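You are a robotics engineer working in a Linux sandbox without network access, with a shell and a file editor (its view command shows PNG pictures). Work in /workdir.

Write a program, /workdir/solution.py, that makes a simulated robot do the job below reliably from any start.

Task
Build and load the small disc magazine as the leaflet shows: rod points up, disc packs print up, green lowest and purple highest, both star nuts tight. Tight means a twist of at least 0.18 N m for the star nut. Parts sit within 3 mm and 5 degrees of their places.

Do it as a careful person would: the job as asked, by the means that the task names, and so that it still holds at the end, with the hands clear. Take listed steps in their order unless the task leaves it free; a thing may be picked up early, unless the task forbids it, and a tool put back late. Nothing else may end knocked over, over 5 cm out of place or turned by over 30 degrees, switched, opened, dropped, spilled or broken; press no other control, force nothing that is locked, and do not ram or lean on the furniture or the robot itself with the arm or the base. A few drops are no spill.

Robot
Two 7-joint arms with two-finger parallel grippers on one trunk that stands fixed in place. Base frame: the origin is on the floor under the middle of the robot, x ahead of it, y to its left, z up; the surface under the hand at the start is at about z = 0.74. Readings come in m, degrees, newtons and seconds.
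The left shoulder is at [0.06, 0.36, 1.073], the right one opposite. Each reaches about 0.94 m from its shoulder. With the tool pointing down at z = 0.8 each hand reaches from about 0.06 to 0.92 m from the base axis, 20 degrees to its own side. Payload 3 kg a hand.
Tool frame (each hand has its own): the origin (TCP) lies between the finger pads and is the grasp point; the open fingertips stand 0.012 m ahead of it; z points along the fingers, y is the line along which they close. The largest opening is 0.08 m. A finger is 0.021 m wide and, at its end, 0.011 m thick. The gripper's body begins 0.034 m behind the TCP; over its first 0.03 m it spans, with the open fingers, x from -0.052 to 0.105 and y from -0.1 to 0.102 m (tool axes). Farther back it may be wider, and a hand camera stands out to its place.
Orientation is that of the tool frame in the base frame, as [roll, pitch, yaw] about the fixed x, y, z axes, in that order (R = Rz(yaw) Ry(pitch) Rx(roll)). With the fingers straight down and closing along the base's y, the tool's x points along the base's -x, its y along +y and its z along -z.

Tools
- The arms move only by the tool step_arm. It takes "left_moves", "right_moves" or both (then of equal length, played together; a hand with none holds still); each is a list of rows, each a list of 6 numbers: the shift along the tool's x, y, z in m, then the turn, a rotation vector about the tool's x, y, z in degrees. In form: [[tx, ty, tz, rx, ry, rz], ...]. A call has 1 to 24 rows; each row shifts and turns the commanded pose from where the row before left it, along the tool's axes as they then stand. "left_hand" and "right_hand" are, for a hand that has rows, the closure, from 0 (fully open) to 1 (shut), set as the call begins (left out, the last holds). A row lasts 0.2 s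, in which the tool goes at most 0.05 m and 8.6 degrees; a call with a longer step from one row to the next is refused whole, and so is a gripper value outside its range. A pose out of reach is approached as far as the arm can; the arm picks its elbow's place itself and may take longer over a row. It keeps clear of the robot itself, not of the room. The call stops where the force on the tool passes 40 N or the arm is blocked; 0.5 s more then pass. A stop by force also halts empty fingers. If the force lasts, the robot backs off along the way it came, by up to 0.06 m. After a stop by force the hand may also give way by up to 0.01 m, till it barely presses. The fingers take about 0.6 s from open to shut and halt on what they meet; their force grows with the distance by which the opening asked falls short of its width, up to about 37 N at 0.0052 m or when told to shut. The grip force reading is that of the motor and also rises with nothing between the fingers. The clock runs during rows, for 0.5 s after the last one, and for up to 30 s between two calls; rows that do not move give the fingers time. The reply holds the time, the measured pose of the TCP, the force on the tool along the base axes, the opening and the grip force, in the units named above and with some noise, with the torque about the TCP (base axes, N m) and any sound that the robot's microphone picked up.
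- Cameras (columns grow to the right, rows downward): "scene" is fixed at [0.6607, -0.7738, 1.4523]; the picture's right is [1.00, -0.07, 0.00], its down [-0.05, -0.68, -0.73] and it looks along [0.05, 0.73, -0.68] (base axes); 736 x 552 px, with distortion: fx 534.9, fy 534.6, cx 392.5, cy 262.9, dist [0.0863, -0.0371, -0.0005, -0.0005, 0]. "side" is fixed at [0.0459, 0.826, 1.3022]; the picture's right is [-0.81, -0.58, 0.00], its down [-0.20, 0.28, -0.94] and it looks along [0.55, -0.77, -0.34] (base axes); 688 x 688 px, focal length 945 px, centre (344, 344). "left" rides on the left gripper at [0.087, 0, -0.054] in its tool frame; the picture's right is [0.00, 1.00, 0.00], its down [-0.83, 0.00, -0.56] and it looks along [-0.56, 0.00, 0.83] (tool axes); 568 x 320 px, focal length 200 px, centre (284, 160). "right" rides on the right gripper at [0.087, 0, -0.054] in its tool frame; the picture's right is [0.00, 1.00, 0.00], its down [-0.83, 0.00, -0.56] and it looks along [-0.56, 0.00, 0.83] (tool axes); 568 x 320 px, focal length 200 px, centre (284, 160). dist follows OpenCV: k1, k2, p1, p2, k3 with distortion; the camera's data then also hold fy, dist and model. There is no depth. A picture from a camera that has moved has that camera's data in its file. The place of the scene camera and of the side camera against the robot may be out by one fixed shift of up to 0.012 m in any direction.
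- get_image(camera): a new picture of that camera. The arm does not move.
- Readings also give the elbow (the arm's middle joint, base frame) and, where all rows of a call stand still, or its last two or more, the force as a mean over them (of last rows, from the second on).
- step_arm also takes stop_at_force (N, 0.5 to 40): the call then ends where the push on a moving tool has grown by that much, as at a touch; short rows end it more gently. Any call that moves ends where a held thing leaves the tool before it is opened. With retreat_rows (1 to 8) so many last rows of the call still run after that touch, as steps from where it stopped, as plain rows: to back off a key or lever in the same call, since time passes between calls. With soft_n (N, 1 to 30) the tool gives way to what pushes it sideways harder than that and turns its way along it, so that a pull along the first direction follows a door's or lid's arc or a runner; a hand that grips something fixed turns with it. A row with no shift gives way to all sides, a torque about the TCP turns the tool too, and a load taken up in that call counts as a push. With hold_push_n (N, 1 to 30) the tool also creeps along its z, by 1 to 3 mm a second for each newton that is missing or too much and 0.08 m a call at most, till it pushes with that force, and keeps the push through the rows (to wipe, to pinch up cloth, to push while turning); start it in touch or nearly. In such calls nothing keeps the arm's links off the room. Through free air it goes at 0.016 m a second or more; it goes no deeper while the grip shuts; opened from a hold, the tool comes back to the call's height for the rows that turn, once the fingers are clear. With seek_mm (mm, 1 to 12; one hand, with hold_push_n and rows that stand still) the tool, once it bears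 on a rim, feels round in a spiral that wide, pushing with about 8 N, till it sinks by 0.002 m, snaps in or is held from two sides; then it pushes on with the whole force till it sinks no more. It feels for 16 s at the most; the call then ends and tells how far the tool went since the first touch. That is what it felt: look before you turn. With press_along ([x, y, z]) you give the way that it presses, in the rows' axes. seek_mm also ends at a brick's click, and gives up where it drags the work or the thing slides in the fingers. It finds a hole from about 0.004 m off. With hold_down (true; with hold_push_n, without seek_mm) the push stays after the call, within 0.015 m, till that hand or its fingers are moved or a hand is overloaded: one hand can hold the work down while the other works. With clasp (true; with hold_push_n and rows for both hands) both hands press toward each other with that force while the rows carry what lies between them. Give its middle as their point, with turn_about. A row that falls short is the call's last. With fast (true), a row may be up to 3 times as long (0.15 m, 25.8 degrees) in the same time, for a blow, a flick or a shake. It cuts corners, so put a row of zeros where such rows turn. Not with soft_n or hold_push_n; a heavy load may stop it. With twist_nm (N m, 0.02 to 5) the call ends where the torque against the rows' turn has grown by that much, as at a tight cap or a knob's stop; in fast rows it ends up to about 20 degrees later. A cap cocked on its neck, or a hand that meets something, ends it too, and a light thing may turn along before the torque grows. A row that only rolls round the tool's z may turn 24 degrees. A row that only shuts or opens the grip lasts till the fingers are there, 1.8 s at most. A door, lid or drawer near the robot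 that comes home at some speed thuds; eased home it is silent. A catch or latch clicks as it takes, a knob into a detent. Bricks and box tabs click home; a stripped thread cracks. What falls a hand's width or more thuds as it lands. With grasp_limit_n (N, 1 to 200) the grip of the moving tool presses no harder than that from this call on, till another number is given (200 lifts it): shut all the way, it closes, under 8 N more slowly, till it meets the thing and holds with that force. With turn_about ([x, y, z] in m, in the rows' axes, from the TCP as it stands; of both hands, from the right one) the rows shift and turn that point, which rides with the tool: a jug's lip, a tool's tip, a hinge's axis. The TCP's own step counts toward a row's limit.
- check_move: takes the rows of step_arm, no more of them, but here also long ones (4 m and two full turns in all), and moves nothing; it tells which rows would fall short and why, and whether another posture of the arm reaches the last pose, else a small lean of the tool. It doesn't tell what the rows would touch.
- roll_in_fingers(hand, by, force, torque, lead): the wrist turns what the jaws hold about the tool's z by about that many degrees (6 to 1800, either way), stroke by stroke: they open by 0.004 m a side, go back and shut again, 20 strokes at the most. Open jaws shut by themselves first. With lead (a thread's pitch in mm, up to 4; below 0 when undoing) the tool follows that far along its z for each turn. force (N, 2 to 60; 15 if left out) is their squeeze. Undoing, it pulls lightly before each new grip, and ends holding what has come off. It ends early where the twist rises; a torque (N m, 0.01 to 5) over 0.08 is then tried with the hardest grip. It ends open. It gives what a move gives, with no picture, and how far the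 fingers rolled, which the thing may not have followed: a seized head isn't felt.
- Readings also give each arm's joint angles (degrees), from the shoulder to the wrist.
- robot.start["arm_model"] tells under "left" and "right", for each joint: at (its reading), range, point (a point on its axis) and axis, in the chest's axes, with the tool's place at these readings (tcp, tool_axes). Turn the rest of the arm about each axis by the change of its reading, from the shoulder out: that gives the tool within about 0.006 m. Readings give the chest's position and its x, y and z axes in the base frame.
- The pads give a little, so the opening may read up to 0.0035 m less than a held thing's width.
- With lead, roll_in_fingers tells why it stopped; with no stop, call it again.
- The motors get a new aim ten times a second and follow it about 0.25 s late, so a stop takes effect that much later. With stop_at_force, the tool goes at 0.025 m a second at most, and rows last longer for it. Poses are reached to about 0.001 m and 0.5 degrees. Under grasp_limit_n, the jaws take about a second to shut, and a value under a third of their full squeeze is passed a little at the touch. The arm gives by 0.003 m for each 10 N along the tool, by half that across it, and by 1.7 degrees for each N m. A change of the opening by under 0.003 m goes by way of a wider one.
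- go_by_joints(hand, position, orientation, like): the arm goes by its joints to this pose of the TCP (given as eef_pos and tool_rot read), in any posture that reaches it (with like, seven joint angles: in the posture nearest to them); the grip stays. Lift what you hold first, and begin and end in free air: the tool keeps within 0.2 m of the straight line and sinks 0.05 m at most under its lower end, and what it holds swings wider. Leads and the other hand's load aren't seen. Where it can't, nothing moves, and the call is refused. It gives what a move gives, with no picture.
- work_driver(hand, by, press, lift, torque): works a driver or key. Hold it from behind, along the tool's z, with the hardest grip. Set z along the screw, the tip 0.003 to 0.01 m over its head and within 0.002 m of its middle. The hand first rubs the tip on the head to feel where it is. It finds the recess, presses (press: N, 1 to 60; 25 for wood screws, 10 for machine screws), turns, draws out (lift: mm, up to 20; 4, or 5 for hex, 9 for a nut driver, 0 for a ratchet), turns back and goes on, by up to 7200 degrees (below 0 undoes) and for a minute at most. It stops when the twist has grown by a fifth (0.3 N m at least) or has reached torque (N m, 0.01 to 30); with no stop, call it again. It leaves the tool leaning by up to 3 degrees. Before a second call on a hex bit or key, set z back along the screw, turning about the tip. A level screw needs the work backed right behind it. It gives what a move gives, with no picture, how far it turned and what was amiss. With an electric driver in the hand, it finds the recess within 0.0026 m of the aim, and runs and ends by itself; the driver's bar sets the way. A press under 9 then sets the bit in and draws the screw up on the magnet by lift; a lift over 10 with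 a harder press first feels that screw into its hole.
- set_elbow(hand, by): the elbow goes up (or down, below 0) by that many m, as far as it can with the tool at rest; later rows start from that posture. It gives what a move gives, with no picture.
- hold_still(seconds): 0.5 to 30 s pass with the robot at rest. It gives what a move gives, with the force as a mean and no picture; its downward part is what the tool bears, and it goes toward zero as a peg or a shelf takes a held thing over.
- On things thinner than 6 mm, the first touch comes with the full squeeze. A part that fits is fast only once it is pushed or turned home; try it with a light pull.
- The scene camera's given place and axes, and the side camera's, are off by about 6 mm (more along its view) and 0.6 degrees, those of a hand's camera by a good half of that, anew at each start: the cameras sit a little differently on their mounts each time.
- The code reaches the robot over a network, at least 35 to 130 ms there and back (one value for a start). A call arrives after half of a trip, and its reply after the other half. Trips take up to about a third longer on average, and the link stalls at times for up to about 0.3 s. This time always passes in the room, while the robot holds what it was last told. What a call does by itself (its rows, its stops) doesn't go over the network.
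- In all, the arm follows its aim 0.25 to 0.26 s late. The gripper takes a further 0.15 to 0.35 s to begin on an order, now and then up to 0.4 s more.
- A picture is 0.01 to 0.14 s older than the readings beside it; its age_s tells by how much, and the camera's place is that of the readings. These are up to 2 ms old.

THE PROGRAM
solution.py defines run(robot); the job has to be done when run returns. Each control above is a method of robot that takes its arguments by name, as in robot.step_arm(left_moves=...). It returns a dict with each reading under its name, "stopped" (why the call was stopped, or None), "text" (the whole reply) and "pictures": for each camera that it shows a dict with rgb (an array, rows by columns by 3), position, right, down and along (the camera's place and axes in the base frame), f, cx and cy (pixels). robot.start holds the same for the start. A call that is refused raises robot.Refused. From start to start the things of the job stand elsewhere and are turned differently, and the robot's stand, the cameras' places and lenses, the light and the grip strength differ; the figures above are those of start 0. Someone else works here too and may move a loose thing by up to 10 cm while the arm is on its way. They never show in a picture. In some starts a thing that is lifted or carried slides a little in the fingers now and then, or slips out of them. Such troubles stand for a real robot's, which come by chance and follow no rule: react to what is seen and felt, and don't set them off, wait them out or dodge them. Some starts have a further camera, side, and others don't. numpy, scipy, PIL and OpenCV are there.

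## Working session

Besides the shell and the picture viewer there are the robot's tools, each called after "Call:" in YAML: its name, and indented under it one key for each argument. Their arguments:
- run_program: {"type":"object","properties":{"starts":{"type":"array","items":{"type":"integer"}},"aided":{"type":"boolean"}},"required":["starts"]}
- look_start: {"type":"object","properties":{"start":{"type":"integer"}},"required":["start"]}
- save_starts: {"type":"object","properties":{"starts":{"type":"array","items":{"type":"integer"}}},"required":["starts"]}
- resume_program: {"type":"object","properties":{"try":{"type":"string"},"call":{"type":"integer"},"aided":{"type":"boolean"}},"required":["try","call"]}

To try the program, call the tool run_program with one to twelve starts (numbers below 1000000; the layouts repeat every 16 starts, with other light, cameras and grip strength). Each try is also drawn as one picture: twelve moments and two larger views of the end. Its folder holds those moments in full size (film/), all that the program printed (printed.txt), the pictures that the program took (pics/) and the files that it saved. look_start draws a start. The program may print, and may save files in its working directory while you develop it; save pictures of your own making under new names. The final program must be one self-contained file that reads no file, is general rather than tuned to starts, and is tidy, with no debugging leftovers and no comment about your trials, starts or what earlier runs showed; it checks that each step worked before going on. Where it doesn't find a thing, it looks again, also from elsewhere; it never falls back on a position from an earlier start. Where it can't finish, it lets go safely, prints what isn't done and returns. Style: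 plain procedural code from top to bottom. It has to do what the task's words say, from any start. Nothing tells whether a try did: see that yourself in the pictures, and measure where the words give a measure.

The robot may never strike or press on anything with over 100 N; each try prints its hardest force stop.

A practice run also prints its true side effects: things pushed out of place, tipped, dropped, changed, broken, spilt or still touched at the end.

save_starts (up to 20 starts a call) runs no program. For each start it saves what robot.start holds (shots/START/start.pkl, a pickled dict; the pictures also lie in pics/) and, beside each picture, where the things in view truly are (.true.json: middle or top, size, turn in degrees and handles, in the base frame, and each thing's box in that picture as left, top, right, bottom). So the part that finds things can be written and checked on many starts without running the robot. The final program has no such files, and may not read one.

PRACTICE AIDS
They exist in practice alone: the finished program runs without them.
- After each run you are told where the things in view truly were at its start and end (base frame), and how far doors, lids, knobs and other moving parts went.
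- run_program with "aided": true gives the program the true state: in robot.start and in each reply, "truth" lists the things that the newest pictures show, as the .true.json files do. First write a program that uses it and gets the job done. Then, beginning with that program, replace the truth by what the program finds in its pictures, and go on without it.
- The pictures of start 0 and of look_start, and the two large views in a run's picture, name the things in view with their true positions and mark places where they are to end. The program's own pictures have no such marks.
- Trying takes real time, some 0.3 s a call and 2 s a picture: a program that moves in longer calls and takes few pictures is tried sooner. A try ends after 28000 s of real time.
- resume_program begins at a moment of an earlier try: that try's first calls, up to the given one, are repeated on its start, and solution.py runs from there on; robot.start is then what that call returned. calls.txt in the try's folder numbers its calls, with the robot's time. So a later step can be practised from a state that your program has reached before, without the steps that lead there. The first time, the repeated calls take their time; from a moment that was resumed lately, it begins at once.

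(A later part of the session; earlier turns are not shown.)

```bash
cd /workdir; cat p3.py
```

```text
# ---------------------------------------------------------------- the room that a hand takes up

GAP = 0.004


def ball_box(low, high, radius):
    """Balls (x, y, z, radius) that line the inside of a box."""
    ranges = [np.linspace(a + radius, b - radius, int((b - a - 2 * radius) / (1.4 * radius)) + 2) for a, b in zip(low, high)]
    grid = np.stack(np.meshgrid(*ranges), -1).reshape(-1, 3)
    grid = grid[((grid == grid.min(0)) | (grid == grid.max(0))).any(1)]
    return np.c_[grid, np.full(len(grid), radius)]


BODY = np.vstack([ball_box((-0.031, -0.1, -0.075), (0.031, 0.102, -0.034), 0.007),
                  ball_box((-0.052, -0.016, -0.09), (-0.03, 0.016, -0.045), 0.006),
                  ball_box((0.075, -0.0135, -0.085), (0.11, 0.0135, -0.048), 0.006),
                  np.linspace((0.03, 0, -0.095, 0.007), (0.085, 0, -0.064, 0.007), 8),
                  [(0, side * 0.054, -0.08, 0.0555) for side in (-1, 1)], [(0, side * 0.04, -0.148, 0.04) for side in (-1, 1)],
                  [(0, 0, -0.078, 0.042), (0, 0, -0.112, 0.061)], np.linspace((0, 0, -0.15, 0.048), (0, 0, -0.24, 0.055), 4)])
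FINGER = np.array([(x, out, z, 0.003) for x in np.linspace(-0.0075, 0.0075, 4) for z in np.linspace(0.009, -0.034, 9)
                   for out in (0.003, 0.009 + 0.33 * (0.009 - z))])

# Balls of wrist and forearm: how far inward along the sixth joint's axis, how far back along the forearm, and radius.
FOREARM = np.array([(-0.005, 0, 0.058), (0.04, 0, 0.058), (0.08, 0, 0.058),
                    (0.075, 0.06, 0.04), (0.075, 0.12, 0.04), (0.06, 0.18, 0.04), (0.01, 0.24, 0.06)])


def arm_balls(hand, tools, width, chosen=slice(None)):
    """Balls that fill the fingers and the hand (or the chosen ones of them), then the wrist and the forearm."""
    finger = FINGER + (0, width / 2, 0, 0)
    balls = np.vstack([finger, finger * (1, -1, 1, 1), BODY])[chosen]
    joint, axis = wrist(hand, tools), tools[..., :3, 2]
    forearm = unit(unit(joint - shoulder(hand)) - 0.27 * UP)
    inward = HANDS[hand] * unit(np.cross(axis, forearm))
    link = (joint + tools[..., :3, 3] - HAND_LENGTH * axis) / 2
    arm = np.stack([link] + [joint + out * inward - back * forearm for out, back, _ in FOREARM], -2)
    centres = np.concatenate([carried(tools, balls[:, :3]), arm], -2)
    radii = np.r_[balls[:, 3], 0.055, FOREARM[:, 2]]
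    return np.concatenate([centres, np.broadcast_to(radii[:, None], centres.shape[:-1] + (1,))], -1)


def as_balls(points, radius):
    return np.concatenate([points, np.full_like(points[..., :1], radius)], -1)


def leaflet_gap(balls):
    x, y, z, radius = balls.T
    return 0.85 * (np.interp(y, MAP_Y[0], state["far edge"]) - x) + 0.5 * (z - TABLE) - radius - 0.005


def gaps_of(balls, prisms):
    """The distance of each ball from the things on the table and from the leaflet, up to 2 cm."""
    gaps = np.minimum(leaflet_gap(balls), 0.02)
    low = balls[:, 2] - balls[:, 3] < prisms[:, -1].max() + 0.02
    gaps[low] = np.minimum(gaps[low], distances(balls[low], prisms).min(0) - balls[low, 3])
    return gaps


def room(hand, tool, width, prisms):
    """The least distance of the arm from the things on the table and from the leaflet, and of the hand's body from the table."""
    balls = arm_balls(hand, tool, width)
    return min(gaps_of(balls, prisms).min(), (balls[:, 2] - balls[:, 3])[2 * len(FINGER):].min() - TABLE - 0.004)


def lifts_needed(balls, prisms, margin=0.012):
    """How far each ball has to rise to pass over the things, the leaflet and the table."""
    lifts = np.maximum(2 * (margin - leaflet_gap(balls)), TABLE + 0.03 - balls[:, 2] + balls[:, 3]).clip(0)
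    low = balls[:, 2] - balls[:, 3] < prisms[:, -1].max() + margin
    side, above = offsets(balls[low], prisms)
    over = np.maximum((balls[low, 3] + margin) ** 2 - np.maximum(side, 0) ** 2, 0)
    lifts[low] = np.maximum(lifts[low], ((np.sqrt(over) - above) * (over > 0)).max(0))
    return lifts


def handiness(spots, prisms):
    """How good places on the table are to take a part from: roomy, within reach, off the edge and not behind tall things."""
    spots = spots * (1, 1, 0) + TABLE * UP
    scores = []
    for hand in HANDS:
        inward = (shoulder(hand) - spots) * (1, 1, 0)
        too_far = np.maximum(norm(inward, axis=1, keepdims=True) - 0.74, 0)
        headroom = distances(spots + 0.6 * too_far * unit(inward), prisms[prisms[:, -1] > 0.8]).min(0)
        scores.append(np.minimum(headroom, 0.15) / 2 - too_far[:, 0])
    return (np.max(scores, axis=0) + np.minimum(distances(spots, prisms).min(0), 0.08)
            - np.abs(spots[:, 1]) / 10 - 2 * np.maximum(0.61 - spots[:, 0], 0))


# ---------------------------------------------------------------- moving

TRAVEL_HEIGHT = 0.93
SLIDE = 0.009


def pose_of(hand):
    return as_poses(hand, tool_of(hand), reading(hand, "joint angles")[6])


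def check_hold():
    held = state["held"]
    if held and reading(held["hand"], "width") < held["width"] - 0.003:
        state["missing"][held["name"]] = tool_of(held["hand"]) @ held["frame"]
        state["held"] = None
        raise Mishap("The %s slipped out of the fingers." % held["name"])


def spaced(way, step, angle):
    """The way of poses in even steps of at most that length and angle."""
    change = np.diff(way, axis=0)
    effort = np.maximum(norm(change[:, :3], axis=1) / step, (norm(change[:, 3:5], axis=1) + np.abs(change[:, 5])) / angle)
    effort = np.r_[0, np.cumsum(effort + 1e-9)]
    marks = np.linspace(0, effort[-1], int(effort[-1]) + 2)
    return np.column_stack([np.interp(marks, effort, column) for column in way.T])


def line(hand, goal, bends=(None, None)):
    """Poses along a line from the tool to the goal, bent inward where that would be out of reach.
    The bends are level vectors that draw it aside from its two ends, as in a Bezier curve."""
    way, along = np.linspace(pose_of(hand), as_poses(hand, goal), 60), np.linspace(0, 1, 60)
    for bend, near, chord in zip(bends, (1 - along, along), way[[-1, 0], :2] - way[[0, -1], :2]):
        if bend:
            way[:, :2] += np.outer(near ** 2 * (1 - near), 3 * np.array(bend) - chord)
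    spare = min(0.02, *spare_reach(hand, as_tools(way[[0, -1]]))) - 0.002
    way[1:-1, :3] = within_reach(hand, as_tools(way[1:-1]), spare)[:, :3, 3]
    return way


def as_rows(way):
    tools = as_tools(way)
    steps = inv(tools[:-1]) @ tools[1:]
    return np.c_[steps[:, :3, 3], Rotation.from_matrix(steps[:, :3, :3]).as_rotvec(degrees=True)].tolist()


def reachable(legs):
    """Whether the arms can make up to four moves in turn, each given as (hand, tool frame)."""
    poses, rows = {hand: pose_of(hand) for hand in HANDS}, {hand: [] for hand in HANDS}
    for hand, goal in legs:
        way = np.linspace(poses[hand], as_poses(hand, goal), 7)
        poses[hand] = way[-1]
        rows[hand] += as_rows(way)
        rows[OTHER[hand]] += [STILL] * 6
    text = call("check_move", left_moves=rows["left"], right_moves=rows["right"])["text"]
    print("DBG check", legs[0][1][:3, 3].round(2), text[:200])
    return "fall short" not in text


def follow(hand, way, step, rest=2, **options):
    """Moves the tool along a way of poses. True if it touched something while feeling for it."""
    rows = as_rows(spaced(way, step, min(8, 300 * step))) + [STILL] * rest
    for first in range(0, len(rows), 24):
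        stopped = call("step_arm", **{hand + "_moves": rows[first:first + 24]}, **options)["stopped"]
        check_hold()
        if stopped and "stop_at_force" not in options:
            raise Mishap("The %s arm was stopped: %s" % (hand, stopped))
        if stopped:
            return True
    return False


def move(hand, goal, step=0.04, rest=2, **options):
    return follow(hand, line(hand, goal), step, rest, **options)


def feel_to(hand, goal, force, step=0.005):
    """Moves the tool gently to the goal, or till it touches something. True if it touched."""
    return move(hand, goal, step, 0, stop_at_force=force)


def settle(hand, tool, point=(0, 0, 0), tolerance=0.0003):
    """Works off the error that a move leaves, so that a point riding with the tool is where that frame would put it."""
    for gain in (1, 0.7, 0.7, 0.7, 0.7):
        now = pose_of(hand)
        error = as_poses(hand, tool) - now
        if np.abs(error[3:]).max() < 0.45:
            error = np.r_[(carried(tool, [point]) - carried(tool_of(hand), [point]))[0], 0, 0, 0]
            if np.hypot(*error[:2]) < tolerance and abs(error[2]) < 0.0008:
                return
        if norm(error[:3]) > 0.015:
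            raise Mishap("The %s arm fell short of its aim." % hand)
        if follow(hand, np.array([now, now + gain * error]), 0.04, stop_at_force=8):
            return


def set_jaws(hand, width):
    call("step_arm", **{hand + "_moves": [STILL], hand + "_hand": float(np.clip(1 - width / OPEN, 0, 1))})


def rise(hand, z=TRAVEL_HEIGHT):
    """Lifts the tool straight up, slowly at first."""
    if tool_of(hand)[2, 3] < z - 0.02:
        move(hand, shifted(tool_of(hand), 0.02 * UP), 0.007, 0)
        move(hand, within_reach(hand, at_height(tool_of(hand), z), 0), 0.025, 1)


def twisted(hand):
    """Whether the arm has wound itself into a posture in which its joints have little travel left."""
    first, _, third, _, fifth, sixth, _ = reading(hand, "joint angles")
    return max(abs(first), abs(third), abs(fifth)) > 85 or sixth < 0


def park(hand):
    """Takes the hand to its own side, high over the table, and the arm back to its first posture."""
    goal = upright(0.6, 0.52 * HANDS[hand], 1.05) @ DOWN
    if norm((tool_of(hand) - goal)[:3, 3]) > 0.03:
        rise(hand)
        move(hand, goal, rest=0)
    if norm((tool_of(hand) - goal)[:3, 3]) > 0.03 or twisted(hand):
        print("DBG untwist", hand, reading(hand, "eef_pos"), reading(hand, "joint angles"))
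        try:
            call("go_by_joints", hand=hand, position=goal[:3, 3].tolist(), orientation=[180, 0, 180],
                 like=state["robot"].start[hand + "_joint angles"])
            print("DBG untwisted", reading(hand, "eef_pos"), reading(hand, "joint angles"), state["reading"]["stopped"])
        except state["robot"].Refused as refusal:
            print("The %s arm keeps its posture." % hand, refusal)


def make_way(hand, goal):
    """Parks the other hand if it is near the goal of this one, or near the middle."""
    other = OTHER[hand]
    if HANDS[other] * (tool_of(other) - goal)[1, 3] < 0.45 or HANDS[other] * tool_of(other)[1, 3] < 0.25:
        park(other)


def look_from(hand, goal):
    """Goes over everything on the table to a pose high above it, opens the fingers and takes a picture."""
    rise(hand, min(goal[2, 3], TRAVEL_HEIGHT))
    if twisted(hand):
        park(hand)
    make_way(hand, goal)
    move(hand, within_reach(hand, goal, 0.005), **{hand + "_hand": 0.0})
    return look(hand)


def check_slide():
    """Looks whether the held part has slid down in the fingers, and notes how it is held now."""
    held = state["held"]
    tool, view = tool_of(held["hand"]), look(held["hand"])
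    frames = shifted(tool @ held["frame"], np.outer(np.arange(0.001, -0.022, -0.001), UP))
    evidence = np.array([level_evidence(held["name"], frame, view) for frame in frames])
    print("DBG slide", held["name"], evidence.argmax() - 1, evidence.max().round(2), evidence[:3].max().round(2))
    if evidence.max() > max(1.8, 1.4 * evidence[:3].max()):
        held["frame"] = squared(inv(tool) @ frames[evidence.argmax()])


def low_way(way, prisms):
    """A way for the held part, raised no higher than it takes to clear everything, and the harm of a fall along it."""
    held, way = state["held"], spaced(way, 0.008, 3)
    points = carried(as_tools(way) @ held["frame"], skin(kind_of(held["name"]))) - SLIDE * UP
    balls = np.concatenate([arm_balls(held["hand"], as_tools(way), held["width"]), as_balls(points, 0)], 1)
    heights = way[:, 2] + lifts_needed(np.vstack(balls), prisms).reshape(len(way), -1).max(1)
    heights = cv2.dilate(heights[None], np.ones((1, 5), np.uint8))[0]
    heights = np.minimum(np.maximum.accumulate(heights), np.maximum.accumulate(heights[::-1])[::-1])
    falls = points[..., 2].min(1) + heights - way[:, 2] - TABLE
    way[:, 2] = heights
    return way, falls.mean() + 0.5 * falls.max() - 0.6 * handiness(points.mean(1), prisms).mean() + 0.0008 * len(way)


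def clear_way(goal):
    """Poses that take the held part to the goal of the tool or over it: low, and over ground where it could be picked up again."""
    hand, prisms = state["held"]["hand"], obstacles()
    bends = itertools.product((None, (-0.1, 0)), (None, (-0.08, 0), (-0.14, 0), (-0.14, 0.06), (-0.14, -0.06)))
    return min((low_way(line(hand, goal, pair), prisms) for pair in bends), key=lambda found: found[1])[0]


def carry(goal):
    """Lifts the held part and carries it over the goal of the tool, watching how it lies in the fingers."""
    hand = state["held"]["hand"]
    rise(hand, clear_way(goal)[0, 2])
    make_way(hand, goal)
    check_slide()
    follow(hand, np.vstack([pose_of(hand), clear_way(goal)]), 0.02)
    check_slide()


def approach(hand, tool, width, prisms, height):
    """Comes down from above to that height over a tool frame, feeling its way where the hand has little room."""
    lift = height
    while tool[2, 3] + lift < tool_of(hand)[2, 3] - 0.01 and room(hand, shifted(tool, lift * UP), width, prisms) < 0.012:
        lift += 0.01
    move(hand, shifted(tool, lift * UP), 0.02)
    if lift > height:
        settle(hand, shifted(tool, lift * UP), tolerance=0.0008)
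        if feel_to(hand, at_height(tool_of(hand), tool[2, 3] + height), 4):
            raise Mishap("The %s hand met something on its way down." % hand)
```

```bash
cd /workdir; cat p4.py
```

```text
# ---------------------------------------------------------------- knowing where things are

def covers(name, frame, point):
    x, y, _ = carried(inv(frame), [point])[0]
    return outside(x, y, *SHAPES[kind_of(name)][0][2:5]) < 0.006


def block_hole(rod):
    return state["things"]["block"] @ upright(BLOCK_HOLES[rod], 0, 0.008)


def note(name, frame):
    """Records where a thing is, a round one with its x level. The rods that still stand in the block go with it."""
    state["things"][name] = frame @ turn("z", np.degrees(np.arctan2(-frame[2, 0], frame[2, 1])) * (is_round(name) and abs(frame[2, 2]) < 0.99))
    if name == "block":
        for rod in state["in block"]:
            state["things"][rod] = block_hole(rod)


def best_find(name, views):
    """Where the views show an upright part that is not one of the other known things, or None."""
    kind, finds = kind_of(name), []
    for view in views:
        for score, frame in candidates(kind, view)[:4]:
            frame, support = fit(name, frame, view, 1.0)
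            taken = any(covers(other, place, frame[:3, 3]) for other, place in state["things"].items() if other not in BLOCK_HOLES)
            if support > 0.5 and score + support > SEARCH[kind][3] + 0.85 and not taken:
                finds.append((score + support - norm(frame[:2, 3] - view["position"][:2]) / 2, frame))
    return max(finds, key=lambda find: find[0])[1] if finds else None


def survey(x=0.64, pitch=2):
    stops = (("left", 0.40), ("left", 0.12), ("right", -0.44), ("right", -0.16))
    return [look_from(hand, upright(x, y, 1.03) @ turn("y", pitch) @ DOWN) for hand, y in stops]


def views_around(hand, place):
    """Close views of a place from all sides."""
    views = []
    for yaw, pitch, z in ((60, 0, 0.92), (0, -20, 0.93), (-15, 0, 0.91), (-90, 0, 0.91), (-170, 20, 0.92), (-90, 0, 0.98)):
        tool = upright(*place[:2], z, bearing(hand, place) + HANDS[hand] * yaw) @ turn("y", pitch) @ DOWN
        views.append(look_from(hand, shifted(tool, (*-tool[:2, 2] * (z - TABLE - 0.03) - (0.1 * (z > 0.95), 0), 0))))
    return views


def calibrate(hand, base, views):
    """Looks at the base from all sides, and so finds the mount of the hand's camera and the base as that arm sees it."""
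    views = [view for view in views if view["hand"] == hand] + views_around(hand, base[:3, 3])
    state["mounts"][hand] = np.zeros(7)
    for reach in (1.5, 0.5, 0.5, 0.2, 0.2):
        fits = [(*fit("base", base, view, reach), view) for view in views]
        least = min(0.5, np.median([support for _, support, _ in fits]))
        sights = [matches("base", frame, view, 2) for frame, support, view in fits if support >= least]
        base = adjust(base, sights, level_freedom("base", base), [hand])
    print("DBG base", hand, base[:3, 3].round(4), round(heading(base), 2), round(support_of("base", base, views), 2), (state["mounts"][hand] * 1000).round(1))
    if support_of("base", base, views) < 0.6:
        raise Mishap("The %s hand's pictures of the base do not agree." % hand)
    state["bases"][hand] = state["things"]["base"] = base


def map_table(views):
    """Notes where bare wood is seen, where it ends at the foot of the leaflet, and how far each place is inside its borders."""
    maps = [colour_maps(view, 0.0) for view in views]
    wood = np.max([cv2.morphologyEx(masks["wood"], cv2.MORPH_OPEN, np.ones((5, 5), np.uint8)) for masks in maps], axis=0)
    seen = np.max([sum(masks.values()) for masks in maps], axis=0)
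    state["bare"] = cv2.distanceTransform(np.uint8(wood), cv2.DIST_L2, 5) * CELL
    blocked = cv2.morphologyEx(seen - wood, cv2.MORPH_OPEN, np.ones((25, 11), np.uint8)) > 0
    edge = np.where(blocked & (MAP_X > (MAP_X * wood).max(0)) & (wood.mean(0) > 0.25), MAP_X, MAP_X.max()).min(0)
    state["far edge"] = cv2.erode(cv2.dilate(edge[None], np.ones((1, 9), np.uint8)), np.ones((1, 29), np.uint8))[0]
    border = max(cv2.findContours(np.uint8(wood), cv2.RETR_EXTERNAL, cv2.CHAIN_APPROX_SIMPLE)[0], key=cv2.contourArea)
    inside = cv2.fillPoly(np.zeros(wood.shape, np.uint8), [cv2.convexHull(border)], 1) * (MAP_X < state["far edge"])
    state["inside"] = cv2.distanceTransform(inside, cv2.DIST_L2, 5) * CELL


def find(names, views):
    """Finds upright parts in the views; for those that are not found there, it looks again from elsewhere."""
    for other_look in ((0.64, 2), (0.74, -12), (0.58, 14), None):
        for name in names:
            frame = None if name in state["things"] else best_find(name, views)
            if frame is not None:
                note(name, frame)
        missing = [name for name in names if name not in state["things"]]
        if not missing:
            return
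        views = survey(*other_look) if other_look else []
    raise Stuck("Not found: %s." % ", ".join(missing))


def find_everything():
    state.update(things={}, mounts={})
    views = survey()
    find(["base"], views)
    for hand in HANDS:
        calibrate(hand, state["things"]["base"], views)
    for view in views:
        view["maps"].clear()
    state["first survey"] = views
    map_table(views)
    find(LOOSE, views)
    return True


def give_up_place(name):
    state["in block"].discard(name)
    state["missing"][name] = state["things"].pop(name)
    raise Mishap("The %s is not seen where it should be." % name)


def measure(name, view):
    """Checks in a view that a loose part is about where it was thought to be, and notes the exact place of an upright one."""
    thing = "block" if name in state["in block"] else name
    frame, support = fit(thing, state["things"][thing], view)
    print("DBG measure", name, ((frame - state["things"][thing])[:2, 3] * 1000).round(1), round(support, 2))
    if support < (0.72 if thing == "block" else 0.45):
        give_up_place(thing)
    if is_upright(frame):
        note(thing, frame)
    elif norm((frame - state["things"][thing])[:3, 3]) > 0.006:
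        give_up_place(thing)
    if thing != name and matches(name, state["things"][name], view, 3)[-1] < 0.3:
        give_up_place(name)


# ---------------------------------------------------------------- finding a part that may lie in any way

def middle_of(kind):
    """The frame at the middle of a part's main prism, in the part's frame."""
    return upright(0, 0, np.mean(SHAPES[kind][0][5:7]))


def turned_over(kind, frame):
    return frame @ middle_of(kind) @ turn("y", 180) @ inv(middle_of(kind))


def without_known(view):
    """The view with the outlines of the known things blanked out."""
    for name, frame in state["things"].items():
        rows = outline([(*prism[:-1], ANY) for prism in SHAPES[kind_of(name)]], carried(inv(frame), [lens(view)[0]])[0])
        for ends in carried(frame, rows[:, None, :3] + rows[:, None, 6:9] * [[-0.002], [0.002]]):
            paint(view["clear"], view, ends, 1)
    return view


def blank_out(mask, view, name, frame, margin):
    """Clears the silhouette of a part in a picture's mask."""
    for x, y, half_x, half_y, radius, foot, top, _ in SHAPES[kind_of(name)]:
        paint(mask, view, carried(frame, [(*point + (x, y), z) for point in rim(half_x, half_y, radius)[0] for z in (foot, top)]), margin)


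def clues(kind, view, blur):
    """For each pixel: the edge through it, as cosine and sine of twice its direction, and how well its colour suits the part."""
    if (kind, blur) not in view["maps"]:
        x, y = (cv2.Sobel(view["rgb"], -1, k, 1 - k, scale=12.5 / np.exp(view["wood"].mean())) for k in (1, 0))
        edges = np.dstack([np.sum(x * x - y * y, -1), np.sum(2 * x * y, -1)]) / (np.sum(x * x + y * y, -1, keepdims=True) + 25)
        masks = colour_masks(view, view["rgb"])
        own = masks["grey"] | masks["black"] if kind == "rod" else masks[SEARCH[kind][0]]
        image = np.dstack([edges * np.sqrt(1 + blur ** 2 / 2), 1.5 * own - 0.5 - 0.5 * masks["wood"]]) * view["clear"][..., None]
        view["maps"][kind, blur] = cv2.GaussianBlur(np.float32(image), (0, 0), blur)
    return view["maps"][kind, blur]


def intrusion(kind, middles):
    """How deep a part with its middle at each of these frames would be in the table, past its border or in another thing."""
    core = carried(middles, [(0, 0, z) for z in (np.linspace(-0.048, 0.048, 7) if kind == "rod" else [0])])
    if kind == "rod":
        core[..., 2] = np.where(np.abs(middles[:, 2:3, 2]) > 0.9, np.maximum(core[..., 2], middles[:, 2:3, 3] - 0.015), core[..., 2])
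    thinnest = min(SHAPES[kind][0][2], np.ptp(SHAPES[kind][0][5:7]) / 2)
    gaps = gaps_of(as_balls(core.reshape(-1, 3), thinnest), obstacles()).reshape(len(core), -1).min(1)
    lowest = carried(middles, skin(kind)[::3] - middle_of(kind)[:3, 3])[..., 2].min(1)
    inside = map_coordinates(state["inside"], ((middles[:, :2, 3] - (MAP_X[0, 0], MAP_Y[0, 0])) / CELL).T, order=1)
    return np.maximum(-np.min([gaps, lowest - TABLE, inside - 0.018], axis=0) - 0.0025, 0)


def likeness(kind, middles, views, blur, colour=0.5):
    """How well the views show the part's main prism with its middle at each of these frames."""
    rows = outline([(*SHAPES[kind][0][:-1], ANY)], np.array([0.1, 0.1 * (kind == "ring"), 0.3]))
    rows = rows[np.linspace(0, len(rows) - 1, 36).astype(int)]
    points = rows[:, :3] - middle_of(kind)[:3, 3]
    scores = 0
    for view in views:
        eye = np.einsum("ni,nij->nj", lens(view)[0] - middles[:, :3, 3], middles[:, :3, :3])
        if is_round(kind):
            facing = middles @ turn("z", np.degrees(np.arctan2(eye[:, 1], eye[:, 0])))
            eye[:, :2] = 1
        else:
            facing = middles.copy()
        facing[:, :3, :3] *= np.sign(eye)[:, None]
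        pixels = project(view, carried(facing, points))
        across = unit(project(view, carried(facing, points + 0.001 * rows[:, 6:9])) - pixels)[..., ::-1] * (-1, 1)
        across *= np.sign(np.sum(across * (pixels - pixels.mean(1, keepdims=True)), -1, keepdims=True))
        inner, edge, outer = (sample(clues(kind, view, blur), pixels + step * across) for step in (-2.5, 0, 2.5))
        x, y = np.moveaxis(across, -1, 0)
        scores += np.mean(edge[..., 0] * (x * x - y * y) + edge[..., 1] * 2 * x * y
                          + colour * (inner[..., 2] - 0.5 * np.maximum(outer[..., 2], 0)), 1)
    return scores / len(views) - 100 * intrusion(kind, middles)


def along_edges(points, views):
    """Frames at the points, with their z along the line that agrees best with the edges there in all views."""
    planes = 0.02 * np.diag(UP)
    for view in views:
        eye, axes, _ = lens(view)
        cos, sin, _ = sample(clues("rod", view, 3), project(view, points.reshape(200, -1, 3))).reshape(-1, 3).T
        angle = np.arctan2(sin, cos) / 2
        normals = unit(np.cross(points - eye, np.c_[-np.sin(angle), np.cos(angle)] @ axes[:, :2].T))
        planes = planes + np.hypot(cos, sin)[:, None, None] * normals[:, :, None] * normals[:, None]
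    lines = np.linalg.eigh(planes)[1][..., 0]
    return shifted(rotated(180 * unit(lines + UP)), points)


def likely_frames(kind, views, low, high):
    """The likeliest frames of a part in a box: random ones where the colour suits, each bettered by trial."""
    random = np.random.default_rng(0)
    points = random.uniform(low, high, (600, 500, 3))
    suits = sum(sample(clues(kind, view, 1.5), project(view, points))[..., 2] for view in views).ravel()
    points = points.reshape(-1, 3)[suits > max(0.5 * suits.max(), 0)]
    points = np.vstack([chunk[distances(chunk, obstacles()).min(0) > 0.002] for chunk in np.array_split(points, 20)])
    if not len(points):
        return []
    points = random.choice(points, 40000)
    turns = rotated(Rotation.from_quat(random.normal(size=(len(points), 4))).as_rotvec(degrees=True))
    middles = along_edges(points, views) if kind == "rod" else shifted(turns, points) @ upright(0, 0.04 * (kind == "ring"))
    scores = np.concatenate([likeness(kind, chunk, views, 3) for chunk in np.array_split(middles, 20)])
    size = norm(skin(kind) - middle_of(kind)[:3, 3], axis=1).max()
    for count, rounds, blur in ((1500, 12, 3), (300, 30, 1.5), (80, 50, 0.7)):
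        middles = middles[np.argsort(-scores)[:count]]
        scores = likeness(kind, middles, views, blur)
        for _ in range(rounds):
            twists = random.normal(size=(count, 6)) * random.uniform(0, 0.0015 * blur, (count, 1)) / np.repeat([1, size], 3)
            trials = displaced(middles, twists)
            better = likeness(kind, trials, views, blur)
            middles, scores = np.where((better > scores)[:, None, None], trials, middles), np.maximum(better, scores)
    found = []
    for middle in middles[np.argsort(-scores)]:
        if all(norm((middle - other)[:3, 3]) > 0.008 or abs(middle[:3, 2] @ other[:3, 2]) < 0.96 for other in found):
            found.append(middle)
    return [middle @ inv(middle_of(kind)) for middle in found[:4]]


def standing_rod(views, place):
    """The likeliest frame near a place of a rod that stands on the table. It mirrors the wood there, so only its edges tell."""
    spots = np.mgrid[-0.07:0.07:0.002, -0.07:0.07:0.002, :1].reshape(3, -1).T + (*place[:2], TABLE)
    frames = shifted(np.eye(4), spots[distances(spots, obstacles()).min(0) > 0.004])
    return frames[likeness("rod", frames @ middle_of("rod"), views, 1.5, 0).argmax()]


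def print_shown(frame, view):
    """Above zero if the face of a pack that a view shows is as the frame has it: printed on top, blank below."""
    toward = unit(lens(view)[0] - frame[:3, 3]) @ frame[:3, 2]
    x, y = np.mgrid[-0.013:0.013:14j, -0.013:0.013:14j]
    pixels = project(view, carried(frame, np.dstack([x, y, np.full_like(x, 0.015 * (toward > 0))])))
    return toward * np.mean(sample(view["clear"], pixels) * (colour_masks(view, sample(view["rgb"], pixels))["grey"] - 0.05))


def boss_shown(frame, view):
    """Above zero if the end of a nut that a view shows is as the frame has it: even on top, broken by the boss below."""
    toward = unit(lens(view)[0] - frame[:3, 3]) @ frame[:3, 2]
    angle, radius = np.mgrid[0:2 * np.pi:0.2, 0.006:0.0116:0.0009]
    face = np.dstack([radius * np.cos(angle), radius * np.sin(angle), np.full_like(angle, SHAPES["nut"][0][5 + (toward > 0)])])
    shades = np.log(sample(view["rgb"], project(view, carried(frame, face))).mean(-1) + 8)
    return toward * (abs(toward) > 0.5) * (0.15 - np.mean(np.abs(shades - np.median(shades)) > 0.1))


def agreement(name, frame, views):
    """The share of a part's outline that lies on edges in the views. A nut's outline hardly tells its ends apart; its face does."""
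    face = np.mean([boss_shown(frame, view) for view in views]) if kind_of(name) == "nut" else 0
    return support_of(name, frame, views) + min(face, 0.1)


def end_evidence(name, frame, views):
    """How strong the edges are at the two ends of a rod's outline."""
    profiles = filter(None, (edge_profiles(name, frame, view, 0) for view in views))
    strengths = np.concatenate([[0]] + [strength[np.abs(points[:, 2] - 0.053) > 0.041, 0] for points, _, _, strength in profiles])
    return np.sqrt(strengths.clip(0, 20)).mean()


def refined(name, frame, views, freedom):
    """The frame fitted to the edges in the views, with the right end up."""
    kind = kind_of(name)
    frame = fit_all(name, frame, views, freedom)
    ends = [frame, turned_over(kind, frame)]
    if kind in PACKS:
        return max(ends, key=lambda end: sum(print_shown(end, view) for view in views))
    if kind in ("plate", "ring") or (kind == "rod" and abs(frame[2, 2]) > 0.9):
        return max(ends, key=lambda end: end[2, 2])
    slides, evidence = (np.arange(-0.03, 0.0301, 0.002), end_evidence) if kind == "rod" else (np.arange(-0.003, 0.0031, 0.001), agreement)
    for index, end in enumerate(ends):
        slid = end @ shifted(np.eye(4), np.outer(slides, UP))
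        scores = [evidence(name, frame, views) for frame in slid] - 200 * intrusion(kind, slid @ middle_of(kind))
        ends[index] = fit_all(name, slid[scores.argmax()], views, freedom)
    print("DBG ends", name, [round(evidence(name, end, views), 2) for end in ends])
    return max(ends, key=lambda end: evidence(name, end, views))


def at_rest(kind, frame, ground=TABLE):
    """The frame tipped onto the nearest side and set on the ground at that height."""
    tilt = np.degrees(np.arccos(np.clip(frame[2, 2], -1, 1)))
    tip = np.radians(90 * round(tilt / 90) - tilt) * unit(np.cross(UP, frame[:3, 2]))
    frame = displaced(frame @ middle_of(kind), np.r_[0, 0, 0, tip]) @ inv(middle_of(kind))
    return shifted(frame, (ground - carried(frame, skin(kind))[:, 2].min()) * UP)


def ground_under(kind, frame):
    """The height of the highest thing under a part."""
    prisms = obstacles()
    side, above = offsets(carried(frame, skin(kind)), prisms)
    return (prisms[((side < -0.002) & (above > 0)).any(1), -1] - 0.0007).max(initial=TABLE)


def likeliest(name, hand, views, place, guesses):
    """The frame near a place that the views support best, and that support. Seats and level rests are preferred."""
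    kind, views = kind_of(name), [without_known(view) for view in views]
    homes = list(seats(kind, hand).values()) + ([block_hole(name)] if kind == "rod" else [])
    finds = [(agreement(name, home, views) + 0.1, home) for home in homes]
    roughs = likely_frames(kind, views, (*place[:2] - 0.11, TABLE), (*place[:2] + 0.11, TABLE + 0.14))
    for rough in guesses + roughs + ([standing_rod(views, place)] if kind == "rod" else []):
        free = refined(name, rough, views, FREE)
        ground = ground_under(kind, free)
        level = at_rest(kind, free, ground)
        level = at_rest(kind, refined(name, level, views, level_freedom(name, level)), ground)
        finds += [(agreement(name, frame, views) + bonus - 50 * intrusion(kind, frame[None] @ middle_of(kind))[0], frame)
                  for frame, bonus in ((free, 0), (level, 0.05))]
    print("DBG supports", name, np.round([find[0] for find in finds], 2))
    return max(finds, key=lambda find: find[0])


def hints(name, views):
    """Places where a new survey shows the part's colour and the first one did not, likeliest first."""
    colour, new = "grey" if kind_of(name) == "rod" else SEARCH[kind_of(name)][0], 0
    for view, first in zip(views, state["first survey"]):
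        for other, frame in state["things"].items():
            blank_out(view["clear"], view, other, frame, 3)
        before = colour_maps(first, 0.005)
        new += colour_maps(view, 0.005)[colour] * cv2.erode(sum(before.values()) - before[colour], np.ones((3, 3)))
    new, places = cv2.GaussianBlur(new * (state["inside"] > 0), (0, 0), 8), []
    while new.max() > 0.005 and len(places) < 3:
        places.append(np.array([MAP_X.flat[new.argmax()], MAP_Y.flat[new.argmax()], TABLE]))
        print("DBG hint", places[-1].round(3), new.max().round(3))
        new[np.hypot(MAP_X - places[-1][0], MAP_Y - places[-1][1]) < 0.08] = 0
    return places


def search(name):
    """Finds a part that has slipped or has been moved: near its last place, else anywhere on the table."""
    kind, last = kind_of(name), state["missing"][name]
    if name == "block":
        find([name], survey())
        return state["things"][name] @ turn("z", 180 * (state["things"][name][:2, 0] @ last[:2, 0] < 0))
    places, surveyed, guesses = [(last @ middle_of(kind))[:3, 3]], False, []
    for _ in range(9):
        place = places.pop(0)
        hand = max(HANDS, key=lambda hand: spare_reach(hand, upright(*place) @ DOWN))
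        support, frame = likeliest(name, hand, views_around(hand, place), place, guesses)
        middle, guesses = (frame @ middle_of(kind))[:3, 3], []
        print("DBG search", name, place.round(3), round(support, 2), middle.round(4), frame[:3, 2].round(3))
        if support > 0.6 and norm((middle - place)[:2]) < 0.04:
            return frame
        if support > 0.45 and norm((middle - place)[:2]) >= 0.04:
            places, guesses = [middle] + places, [frame]
        if not places and not surveyed:
            places = hints(name, survey()) + [state["things"][thing][:3, 3] for thing in ("base", "block")]
            surveyed = True
        if not places:
            break
    raise Stuck("The %s is not found." % name)
```

```bash
cd /workdir; cat p5.py
```

```text
# ---------------------------------------------------------------- choosing how to hold and place a part

# Width across the fingers and height of the fingertips over the foot of an upright part that is to be fitted.
FITTING_GRIP = {"cylinder": (0.008, 0.0385), "plate": (0.05, 0.005), "rod": (0.01, 0.078), "ring": (0.058, 0.0025),
                "nut": (0.03, 0.0075), **{colour: (0.05, 0.006) for colour in PACKS}}

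# For any other grip: the width, and the points along and up the part that the pads may be aimed at.
HOLDS = {"cylinder": (0.026, [(0, 0.018), (0, 0.027), (0, 0.009)]), "plate": (0.05, [(0, 0.0067)]), "nut": (0.03, [(0, 0.012)]),
         "rod": (0.01, [(0, up) for up in (0.05, 0.035, 0.07, 0.089, 0.018)]),
         "ring": (0.058, [(along, 0.0045) for along in (0, 0.02, -0.02, 0.04, -0.04)]),
         **{colour: (0.05, [(0, 0.0075)]) for colour in PACKS}}

# Heights of a part's foot over the table: when it is seated, the most from which it may be left to sink into its seat,
# the most at which it has passed every rim, and the height at which it first meets one.
SEATING = {"cylinder": (0.008, 0.012, 0.022, 0.0275), "plate": (0.045, 0.048, 0.054, 0.057), "rod": (0.008, 0.011, 0.02, 0.0275),
           "green": (0.059, 0.064, 0.069, 0.114), "red": (0.074, 0.076, 0.084, 0.114), "purple": (0.089, 0.09, 0.099, 0.114),
           "ring": (0.105, 0.105, 0.111, 0.122), "nut": (0.115, 0.121, 0.132, 0.122)}
TALL = ("cylinder", "rod")
MOST_LEAN = 52
BACKS = np.arange(0, 0.0151, 0.001)
HANDOVER = (0.64, 0, 1.0)


def seats(kind, hand="left"):
    """The frames, as that arm sees them, of the seats on the base at which a part of that kind is still missing."""
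    places = {"rod": ROD_HOLES, "nut": POSTS}.get(kind, [(0, 0)])
    return {place: state["bases"][hand] @ upright(*place, SEATING[kind][0])
            for place in places if (kind, place) not in state["fitted"].values()}


def turns_of(kind, frame, step=5):
    """All the frames in which a part lies the same way."""
    return frame @ turn("z", np.arange(0, 360, step if is_round(kind) else 180))


def seat_goals(kind):
    return turns_of(kind, at_height(next(iter(seats(kind).values())), TABLE + SEATING[kind][1]))


def grip_frame(along, up, pitch):
    """A tool frame in a part's frame; the fingers close along the part's x."""
    return upright(0, along, up, 90) @ turn("y", pitch) @ DOWN


def fitting_grips(kind, rolls=(0,)):
    """Ways to hold an upright part from above, plainest first, as (awkwardness, lean, tool frame in the part's, width)."""
    width, tips = FITTING_GRIP[kind]
    ways = []
    for pitch, roll in itertools.product([0] if kind == "nut" else range(-45, 46, 5), rolls):
        height = tips + 0.012 * np.cos(np.radians(pitch)) + 0.0105 * np.sin(np.radians(abs(pitch))) + 0.0002 * abs(roll)
        ways.append((abs(roll) / 20, abs(pitch), grip_frame(0, height, pitch) @ turn("x", roll), width))
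    return sorted(ways, key=lambda way: way[0] + way[1] / 40)


def any_grips(kind, frame):
    """Ways to hold a part as it lies, plainest first, in the same form. The pads must reach well onto its sides."""
    width, aims = HOLDS[kind]
    tilt = np.degrees(np.arccos(np.clip(frame[2, 2], -1, 1)))
    points, ways = skin(kind), []
    pitches = [pitch for pitch in range(-175, 181, 5) if abs(abs(pitch) - tilt) < MOST_LEAN and (pitch % 10 == 0 or pitch % 45 == 0)]
    for pitch, (along, up), shift, roll in itertools.product(pitches, aims, (0, -0.006, 0.006), (0, -4, 4, -8, 8) if tilt < 1 else (0,)):
        sides = [(side * width / 2, along, z) for side in (-1, 1) for z in np.linspace(*SHAPES[kind][0][5:7], 40)]
        grips = grip_frame(along, up, pitch) @ turn("x", roll) @ shifted(np.eye(4), [(shift, 0, -0.001 - back) for back in BACKS])
        x, _, z = np.moveaxis(carried(inv(grips), sides), -1, 0)
        bites = -outside(x, z, 0.0105, 0.012, 0).reshape(-1, 2, 40).min(2).max(1)
        tips = carried(turns_of(kind, frame, 180)[:, None] @ grips, np.vstack(finger_corners(width + 2 * GAP)))[..., 2].min(2).max(0)
        usable = np.flatnonzero((bites > 0.0025) & (carried(inv(grips), points)[..., 2].min(1) > -0.03) & (tips > TABLE + 0.0007))
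        for index in usable[::2]:
            awkward = 200 * max(0.008 - bites[index], 0) + 30 * abs(shift) + 12 * norm(np.subtract((along, up), aims[0])) + abs(roll) / 10
            ways.append((awkward, abs(abs(pitch) - tilt), grips[index], width))
    return sorted(ways, key=lambda way: way[0] + way[1] / 40)


def easiest(hand, tools, opening, prisms, least_room):
    """Of these tool frames, the one with most room, reach and wrist travel to spare, as (ease, frame); or None."""
    poses, spare = as_poses(hand, tools), spare_reach(hand, tools)
    wound = np.abs(HANDS[hand] * (poses[:, 5] - bearing(hand, poses)) - MID_WRIST)
    lean = norm(poses[:, 3:5], axis=1)
    tips = carried(tools, np.vstack(finger_corners(opening)))[..., 2].min(1)
    failures = sum(norm(tools[:, :3, :3] - failed[:3, :3], axis=(1, 2)) + 20 * norm((tools - failed)[:, :3, 3], axis=1) < 0.7
                   for failed in state["failed"])
    usable = np.flatnonzero((spare > 0) & (wound < 145) & (lean < MOST_LEAN) & (wrist_bend(hand, tools) > 0.05)
                            & (tips > TABLE + 0.0007) & (failures < 3))
    if not len(usable):
        return None
    few = arm_balls(hand, tools[usable], opening, np.r_[0:2 * len(FINGER):9, -len(BODY):0:23, -9:0])
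    most_room = np.zeros(len(tools))
    most_room[usable] = gaps_of(few.reshape(-1, 4), prisms).reshape(len(few), -1).min(1)
    comfort = np.minimum(spare, 0.025) / 0.04 - 0.4 * (wound / 145) ** 3 - lean / 80 - np.abs(tools[:, 2, 1]) - failures
    most_ease, best = comfort + np.minimum(most_room / 0.008, 1), None
    for index in sorted(np.flatnonzero(most_room > least_room), key=lambda index: -most_ease[index]):
        if best and best[0] >= most_ease[index]:
            break
        free = room(hand, tools[index], opening, prisms)
        ease = comfort[index] + min(free / 0.008, 1)
        if free > least_room and (best is None or ease > best[0]):
            best = ease, tools[index]
    return best


def easiest_take(name, hand, grip, width, prisms):
    tools = turns_of(kind_of(name), state["things"][name]) @ grip
    tools = tools[np.abs(tools[:, 2, 1]) < 0.42]
    return len(tools) and easiest(hand, tools, width + 2 * GAP, prisms, 0.002)


def squared(frame):
    """A part's frame in the tool's once the pads have centred it and turned it square."""
    axis = unit(frame[:3, 2] * (1, 0, 1))
    across = np.array([0, np.copysign(1, frame[1, 0]), 0])
    return np.vstack([np.c_[across, np.cross(axis, across), axis, frame[:3, 3] * (1, 0, 1)], (0, 0, 0, 1)])


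def plan_move(name, goals, grips):
    """The easiest way for one hand to take a part from where it is to one of the goal frames, or None."""
    prisms, best = obstacles([name]), None
    for awkward, lean, grip, width in grips:
        if best and best["ease"] > 3.25 - awkward - lean / 40:
            break
        puts = goals @ inv(squared(inv(grip)))
        for hand in HANDS if puts[:, 2, 2].min() < -np.cos(np.radians(MOST_LEAN)) else ():
            take = easiest_take(name, hand, grip, width, prisms)
            put = take and easiest(hand, puts, width + 2 * GAP, prisms, 0.001)
            if put and (best is None or take[0] + put[0] - awkward > best["ease"]):
                best = {"ease": take[0] + put[0] - awkward, "name": name, "hand": hand, "opening": width + 2 * GAP,
                        "take": take[1], "put": put[1]}
    return best


def meeting(hand, grip, width, next_grip, next_width):
    """Tool frames at which a hand can pass a part to the other one, their fingers closing crosswise; or None."""
    side, lean = HANDS[hand], np.degrees(np.arccos(np.clip(-grip[2, 2], -1, 1))) / 2
    for twist in (-90 * side, 90 * side):
        giver = upright(*HANDOVER) @ turn("x", -side * lean) @ turn("z", twist) @ DOWN
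        for taker in giver @ inv(grip) @ turn("z", np.array([-90, 90])) @ next_grip:
            if side * taker[1, 2] > 0.3 and taker[2, 2] < 0.3 and taker[0, 0] < -0.7:
                ours, theirs = arm_balls(hand, giver, width), arm_balls(OTHER[hand], taker, next_width)
                if np.min(norm(ours[:, None, :3] - theirs[:, :3], axis=-1) - ours[:, 3:] - theirs[:, 3]) > 0.004:
                    return giver, taker
    return None


def meeting_place(giver, tools, openings):
    """The two hands' tool frames, shifted together to the lowest place where they can meet and part."""
    prisms, spots = obstacles(), np.array([(x, y, 0) for x in (0.7, 0.66, 0.62) for y in np.linspace(-0.18, 0.18, 7)])
    scores = handiness(spots, prisms) + 0.3 * spots[:, 0] - 0.1 * np.abs(spots[:, 1])
    for height, spot in itertools.product((0.83, 0.86, 0.9, 0.95), spots[np.argsort(-scores)]):
        there = {hand: shifted(tool, spot + height * UP - HANDOVER) for hand, tool in tools.items()}
        legs = [(hand, there[hand] @ upright(0, 0, -back)) for hand, back in ((giver, 0), (OTHER[giver], 0.12), (OTHER[giver], 0), (giver, 0.12))]
        if all(spare_reach(hand, tool) > 0.02 and room(hand, tool @ upright(0, 0, -back), openings[hand], prisms) > 0.018
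               for hand, tool in there.items() for back in (0, 0.06, 0.12)) and reachable(legs):
            return there
    return tools


def plan_handover(name, goals):
    """A way for one hand to take a part that has toppled, and for the other to take it over and set it upright; or None."""
    kind, prisms, frame = kind_of(name), obstacles([name]), state["things"][name]
    ends = {hand: [(grip, width, put[1]) for _, _, grip, width in fitting_grips(kind)[:9]
                   for put in [easiest(hand, goals @ grip, width + 2 * GAP, prisms, 0.001)] if put][:3] for hand in HANDS}
    for _, _, grip, width in any_grips(kind, frame) if is_round(kind) else ():
        for hand in HANDS:
            take = ends[OTHER[hand]] and easiest_take(name, hand, grip, width, prisms)
            for next_grip, next_width, put in ends[OTHER[hand]] if take else ():
                tools = meeting(hand, grip, width, next_grip, next_width)
                if tools:
                    return {"ease": take[0], "name": name, "hand": hand, "opening": width + 2 * GAP, "take": take[1], "put": put,
                            "handover": (*tools, next_grip, next_width)}
    return None


def plan_fit(name):
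    """A plan that brings a part to its seat, or None. Of parts that have toppled, only a rod is fitted as it is taken."""
    kind, frame = kind_of(name), state["things"][name]
    if is_upright(frame):
        return plan_move(name, seat_goals(kind), fitting_grips(kind))
    if kind != "rod":
        return None
    if frame[2, 2] > 0.8:
        return plan_move(name, seat_goals(kind), any_grips(kind, frame))
    return plan_handover(name, seat_goals(kind)) or plan_move(name, seat_goals(kind), any_grips(kind, frame))


def plan_with(changes, planner, name):
    """The plan that there would be with some things in other places, or gone."""
    things = state["things"]
    state["things"] = {key: frame for key, frame in {**things, **changes}.items() if frame is not None}
    plan = planner(name)
    state["things"] = things
    return plan


def staging_spots(name, keep_free=()):
    """Free places on the table, handiest first, where the part would be clear of the given balls."""
    top = TABLE + skin(kind_of(name))[:, 2].max() + 0.01
    prisms = np.array([*obstacles([name])] + [(x, y, 1, 0, *[radius] * 3, TABLE) for x, y, z, radius in keep_free if z - radius < top])
    size = norm(skin(kind_of(name)) - middle_of(kind_of(name))[:3, 3], axis=1).max()
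    x, y, bare = np.stack([MAP_X, MAP_Y, state["bare"]])[:, ::5, ::5].reshape(3, -1)
    spots = np.c_[x, y, np.full_like(x, TABLE)][bare > min(size, 0.04) + 0.02]
    spots = spots[distances(spots, prisms).min(0) > size + 0.02]
    spots, chosen = spots[np.argsort(-handiness(spots, prisms))], []
    while len(spots) and len(chosen) < 8:
        chosen.append(spots[0])
        spots = spots[norm(spots - spots[0], axis=1) > 0.07]
    return chosen


def lying_goals(name, frame):
    """Frames in which a part rests on the free places of the table with the same side up as in that frame."""
    kind = kind_of(name)
    level = at_rest(kind, frame)
    level = shifted(level, -(level @ middle_of(kind))[:3, 3] * (1, 1, 0))
    return np.array([upright(*spot[:2], 0, yaw) @ level for spot in staging_spots(name) for yaw in range(0, 360, 20)]).reshape(-1, 4, 4)


def plan_shift(name, keep_free=()):
    """A plan that sets a part upright on a place of the table from which it can be fitted, or None."""
    kind, frame, goals = kind_of(name), state["things"][name], []
    for spot in staging_spots(name, keep_free) if kind != "rod" or is_upright(frame) else ():
        for yaw in [0] if is_round(kind) else range(0, 180, 30):
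            plan = plan_with({name: upright(*spot, yaw)}, plan_fit, name)
            if plan and plan["ease"] > 1.2:
                goals += list(turns_of(kind, upright(*spot, yaw), 20))
    if not goals:
        return None
    goals = np.array(goals)
    if frame[2, 2] < 0.9:
        return plan_move(name, goals, any_grips(kind, frame)) or plan_handover(name, goals)
    from_above = fitting_grips(kind, range(-18, 19, 6) if kind in TALL else (0,))
    return plan_move(name, goals, sorted(from_above + any_grips(kind, frame), key=lambda way: way[0] + way[1] / 40))


def plan_lift_out(name):
    """A plan that lays a toppled part down again where it can be taken to be set upright, or None."""
    kind, frame = kind_of(name), state["things"][name]
    goals = [] if is_upright(frame) else lying_goals(name, frame)
    while len(goals):
        plan = plan_move(name, np.concatenate([turns_of(kind, goal, 180) for goal in goals]), any_grips(kind, frame))
        laid = plan and at_rest(kind, plan["put"] @ squared(inv(plan["take"]) @ frame))
        if plan is None or plan_with({name: laid}, plan_fit, name) or plan_with({name: laid}, plan_shift, name):
            return plan
        apart = norm(((goals - laid) @ middle_of(kind))[:, :3, 3], axis=1)
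        goals = goals[(apart > apart.min() + 0.01) | (goals[:, :3, 2] @ laid[:3, 2] < 0.5)]
    return None


def plan_clearing(name):
    """A plan that shifts a loose part that is in the way of taking, moving or placing this one, or None."""
    loose = [other for other in state["things"] if other not in (name, "base", "block", *state["fitted"])]
    plans = (plan_with(dict.fromkeys(loose), planner, name) for planner in (plan_fit, plan_shift, plan_lift_out, plan_drag))
    plan = next(filter(None, plans), None)
    if plan is None:
        return None
    stroke = np.linspace(0, plan.get("pull", 0 * UP), 8)
    balls = np.vstack(arm_balls(plan["hand"], shifted(plan["take"], stroke), plan["opening"]))
    if "pull" in plan:
        balls = np.vstack([balls, as_balls(np.vstack(carried(shifted(state["things"][name], stroke), skin(kind_of(name)))), 0.03)])
    else:
        balls = np.vstack([balls, arm_balls(OTHER[plan["hand"]] if "handover" in plan else plan["hand"], plan["put"], plan["opening"])])
    rooms = {other: gaps_of(balls, obstacles(set(state["things"]) - {other})).min() for other in loose}
    plans = (plan_shift(other, balls[::3]) for other in sorted(rooms, key=rooms.get) if rooms[other] < 0.004)
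    return next(filter(None, plans), None)


def fingertip_places(aim, opening, finger):
    """Tool frames that set the tip of one finger, or of both when they are shut, on a point, and no other on the table."""
    leans = [(x, y, 0) for x in range(-49, 50, 7) for y in range(-49, 50, 7)]
    tools = (rotated(leans)[:, None] @ turn("z", np.arange(0, 360, 15)) @ DOWN).reshape(-1, 4, 4)
    corners = carried(tools, finger_corners(opening)[finger] if opening else np.vstack(finger_corners(0)))
    low = np.exp((corners[..., 2:].min(1, keepdims=True) - corners[..., 2:]) / 0.002)
    tools = shifted(tools, aim - np.c_[np.sum(low * corners, 1)[:, :2] / low.sum(1), corners[..., 2].min(1)])
    return tools[carried(tools, np.vstack(finger_corners(opening)))[..., 2].min(1) > TABLE + 0.0025]


def contacts(kind, frame, pull):
    """Where a fingertip can be set to move a part that way, as (point, free run): on its top, or behind it if it would roll."""
    middle, radius = (frame @ middle_of(kind))[:3, 3], SHAPES[kind][0][2]
    across = np.cross(frame[:3, 2], UP)
    rolls = kind in TALL and norm(across) > 0.5
    aims = [middle + along * frame[:3, 2] for along in ((0, -0.03, 0.03) if rolls and kind == "rod" else (0,))]
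    if rolls and abs(unit(pull) @ unit(across)) > 0.1:
        behind = -np.sign(pull @ across) * unit(across) * (radius + 0.016) - 0.4 * radius * UP
        return [(aim + behind, 0.01) for aim in aims if abs(unit(pull) @ unit(across)) > 0.8]
    top = carried(frame, skin(kind))[:, 2].max()
    aims = carried(frame, [(0, -0.037, 0), (0, 0.037, 0)]) if kind == "ring" else aims
    return [(np.r_[aim[:2], top if is_upright(frame) else min(top, aim[2] + radius)], 0) for aim in aims]


def plan_drag(name, anyhow=False):
    """A plan that moves a part over the table with a fingertip, to a handier place; or None. An open hand reaches farther.
    Anyhow: a short way only, but also to a worse place, or against something that may turn it."""
    kind, frame, prisms = kind_of(name), state["things"][name], obstacles([name])
    points, middle = carried(frame, skin(kind)), (frame @ middle_of(kind))[:3, 3]

    @functools.cache
    def starts(aim, run):
        found = [(start[0] - 3 * opening, start[1], hand, opening)
                 for hand, (opening, finger) in itertools.product(HANDS, ((0, 0), (OPEN, 0), (OPEN, 1)))
                 for start in [easiest(hand, fingertip_places(aim, opening, finger), opening, obstacles() if run else prisms, 0.002)] if start]
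        return sorted(found, key=lambda start: -start[0])

    lengths = (0.035,) if anyhow else (0.03, 0.06, 0.09, 0.13)
    pulls = carried(turn("z", heading(frame) + np.arange(0, 360, 15)), [(length, 0, 0) for length in lengths]).reshape(-1, 3)
    gains = handiness(middle + pulls, prisms) - handiness(middle[None], prisms) - norm(pulls, axis=1) / 10
    gains -= sum(norm(middle + pulls - place, axis=1) < 0.02 for dragged, place in state["dragged"] if dragged == name)
    least = min(distances(points, prisms).min() - 0.0005, 0.003)
    for pull in pulls[np.argsort(-gains)[:np.sum(gains > (-0.05 if anyhow else 0.005))]]:
        clear = anyhow or distances(np.vstack(points + np.linspace(0, pull, 10)[:, None]), prisms).min() > least
        for aim, run in contacts(kind, frame, pull) if clear else ():
            stroke = pull + run * unit(pull)
            for _, start, hand, opening in starts(tuple(aim), run):
                if all(room(hand, tool, opening, prisms) > 0.002 and spare_reach(hand, tool) > 0 for tool in shifted(start, np.linspace(0, stroke, 10))):
                    return {"name": name, "hand": hand, "opening": opening, "take": start, "pull": stroke, "on top": not run}
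    return None


def plan_remedy(names):
    """A plan that brings one of these parts nearer to being fitted, or None. Dragging would topple a tall part."""
    tall = any(kind_of(name) in TALL and is_upright(state["things"][name]) for name in names)
    planners = (plan_shift, plan_clearing, plan_drag) if tall else (plan_shift, plan_lift_out, plan_drag, plan_clearing)
    planners += (functools.partial(plan_drag, anyhow=True),)
    return next(filter(None, (planner(name) for planner in planners for name in names)), None)
```

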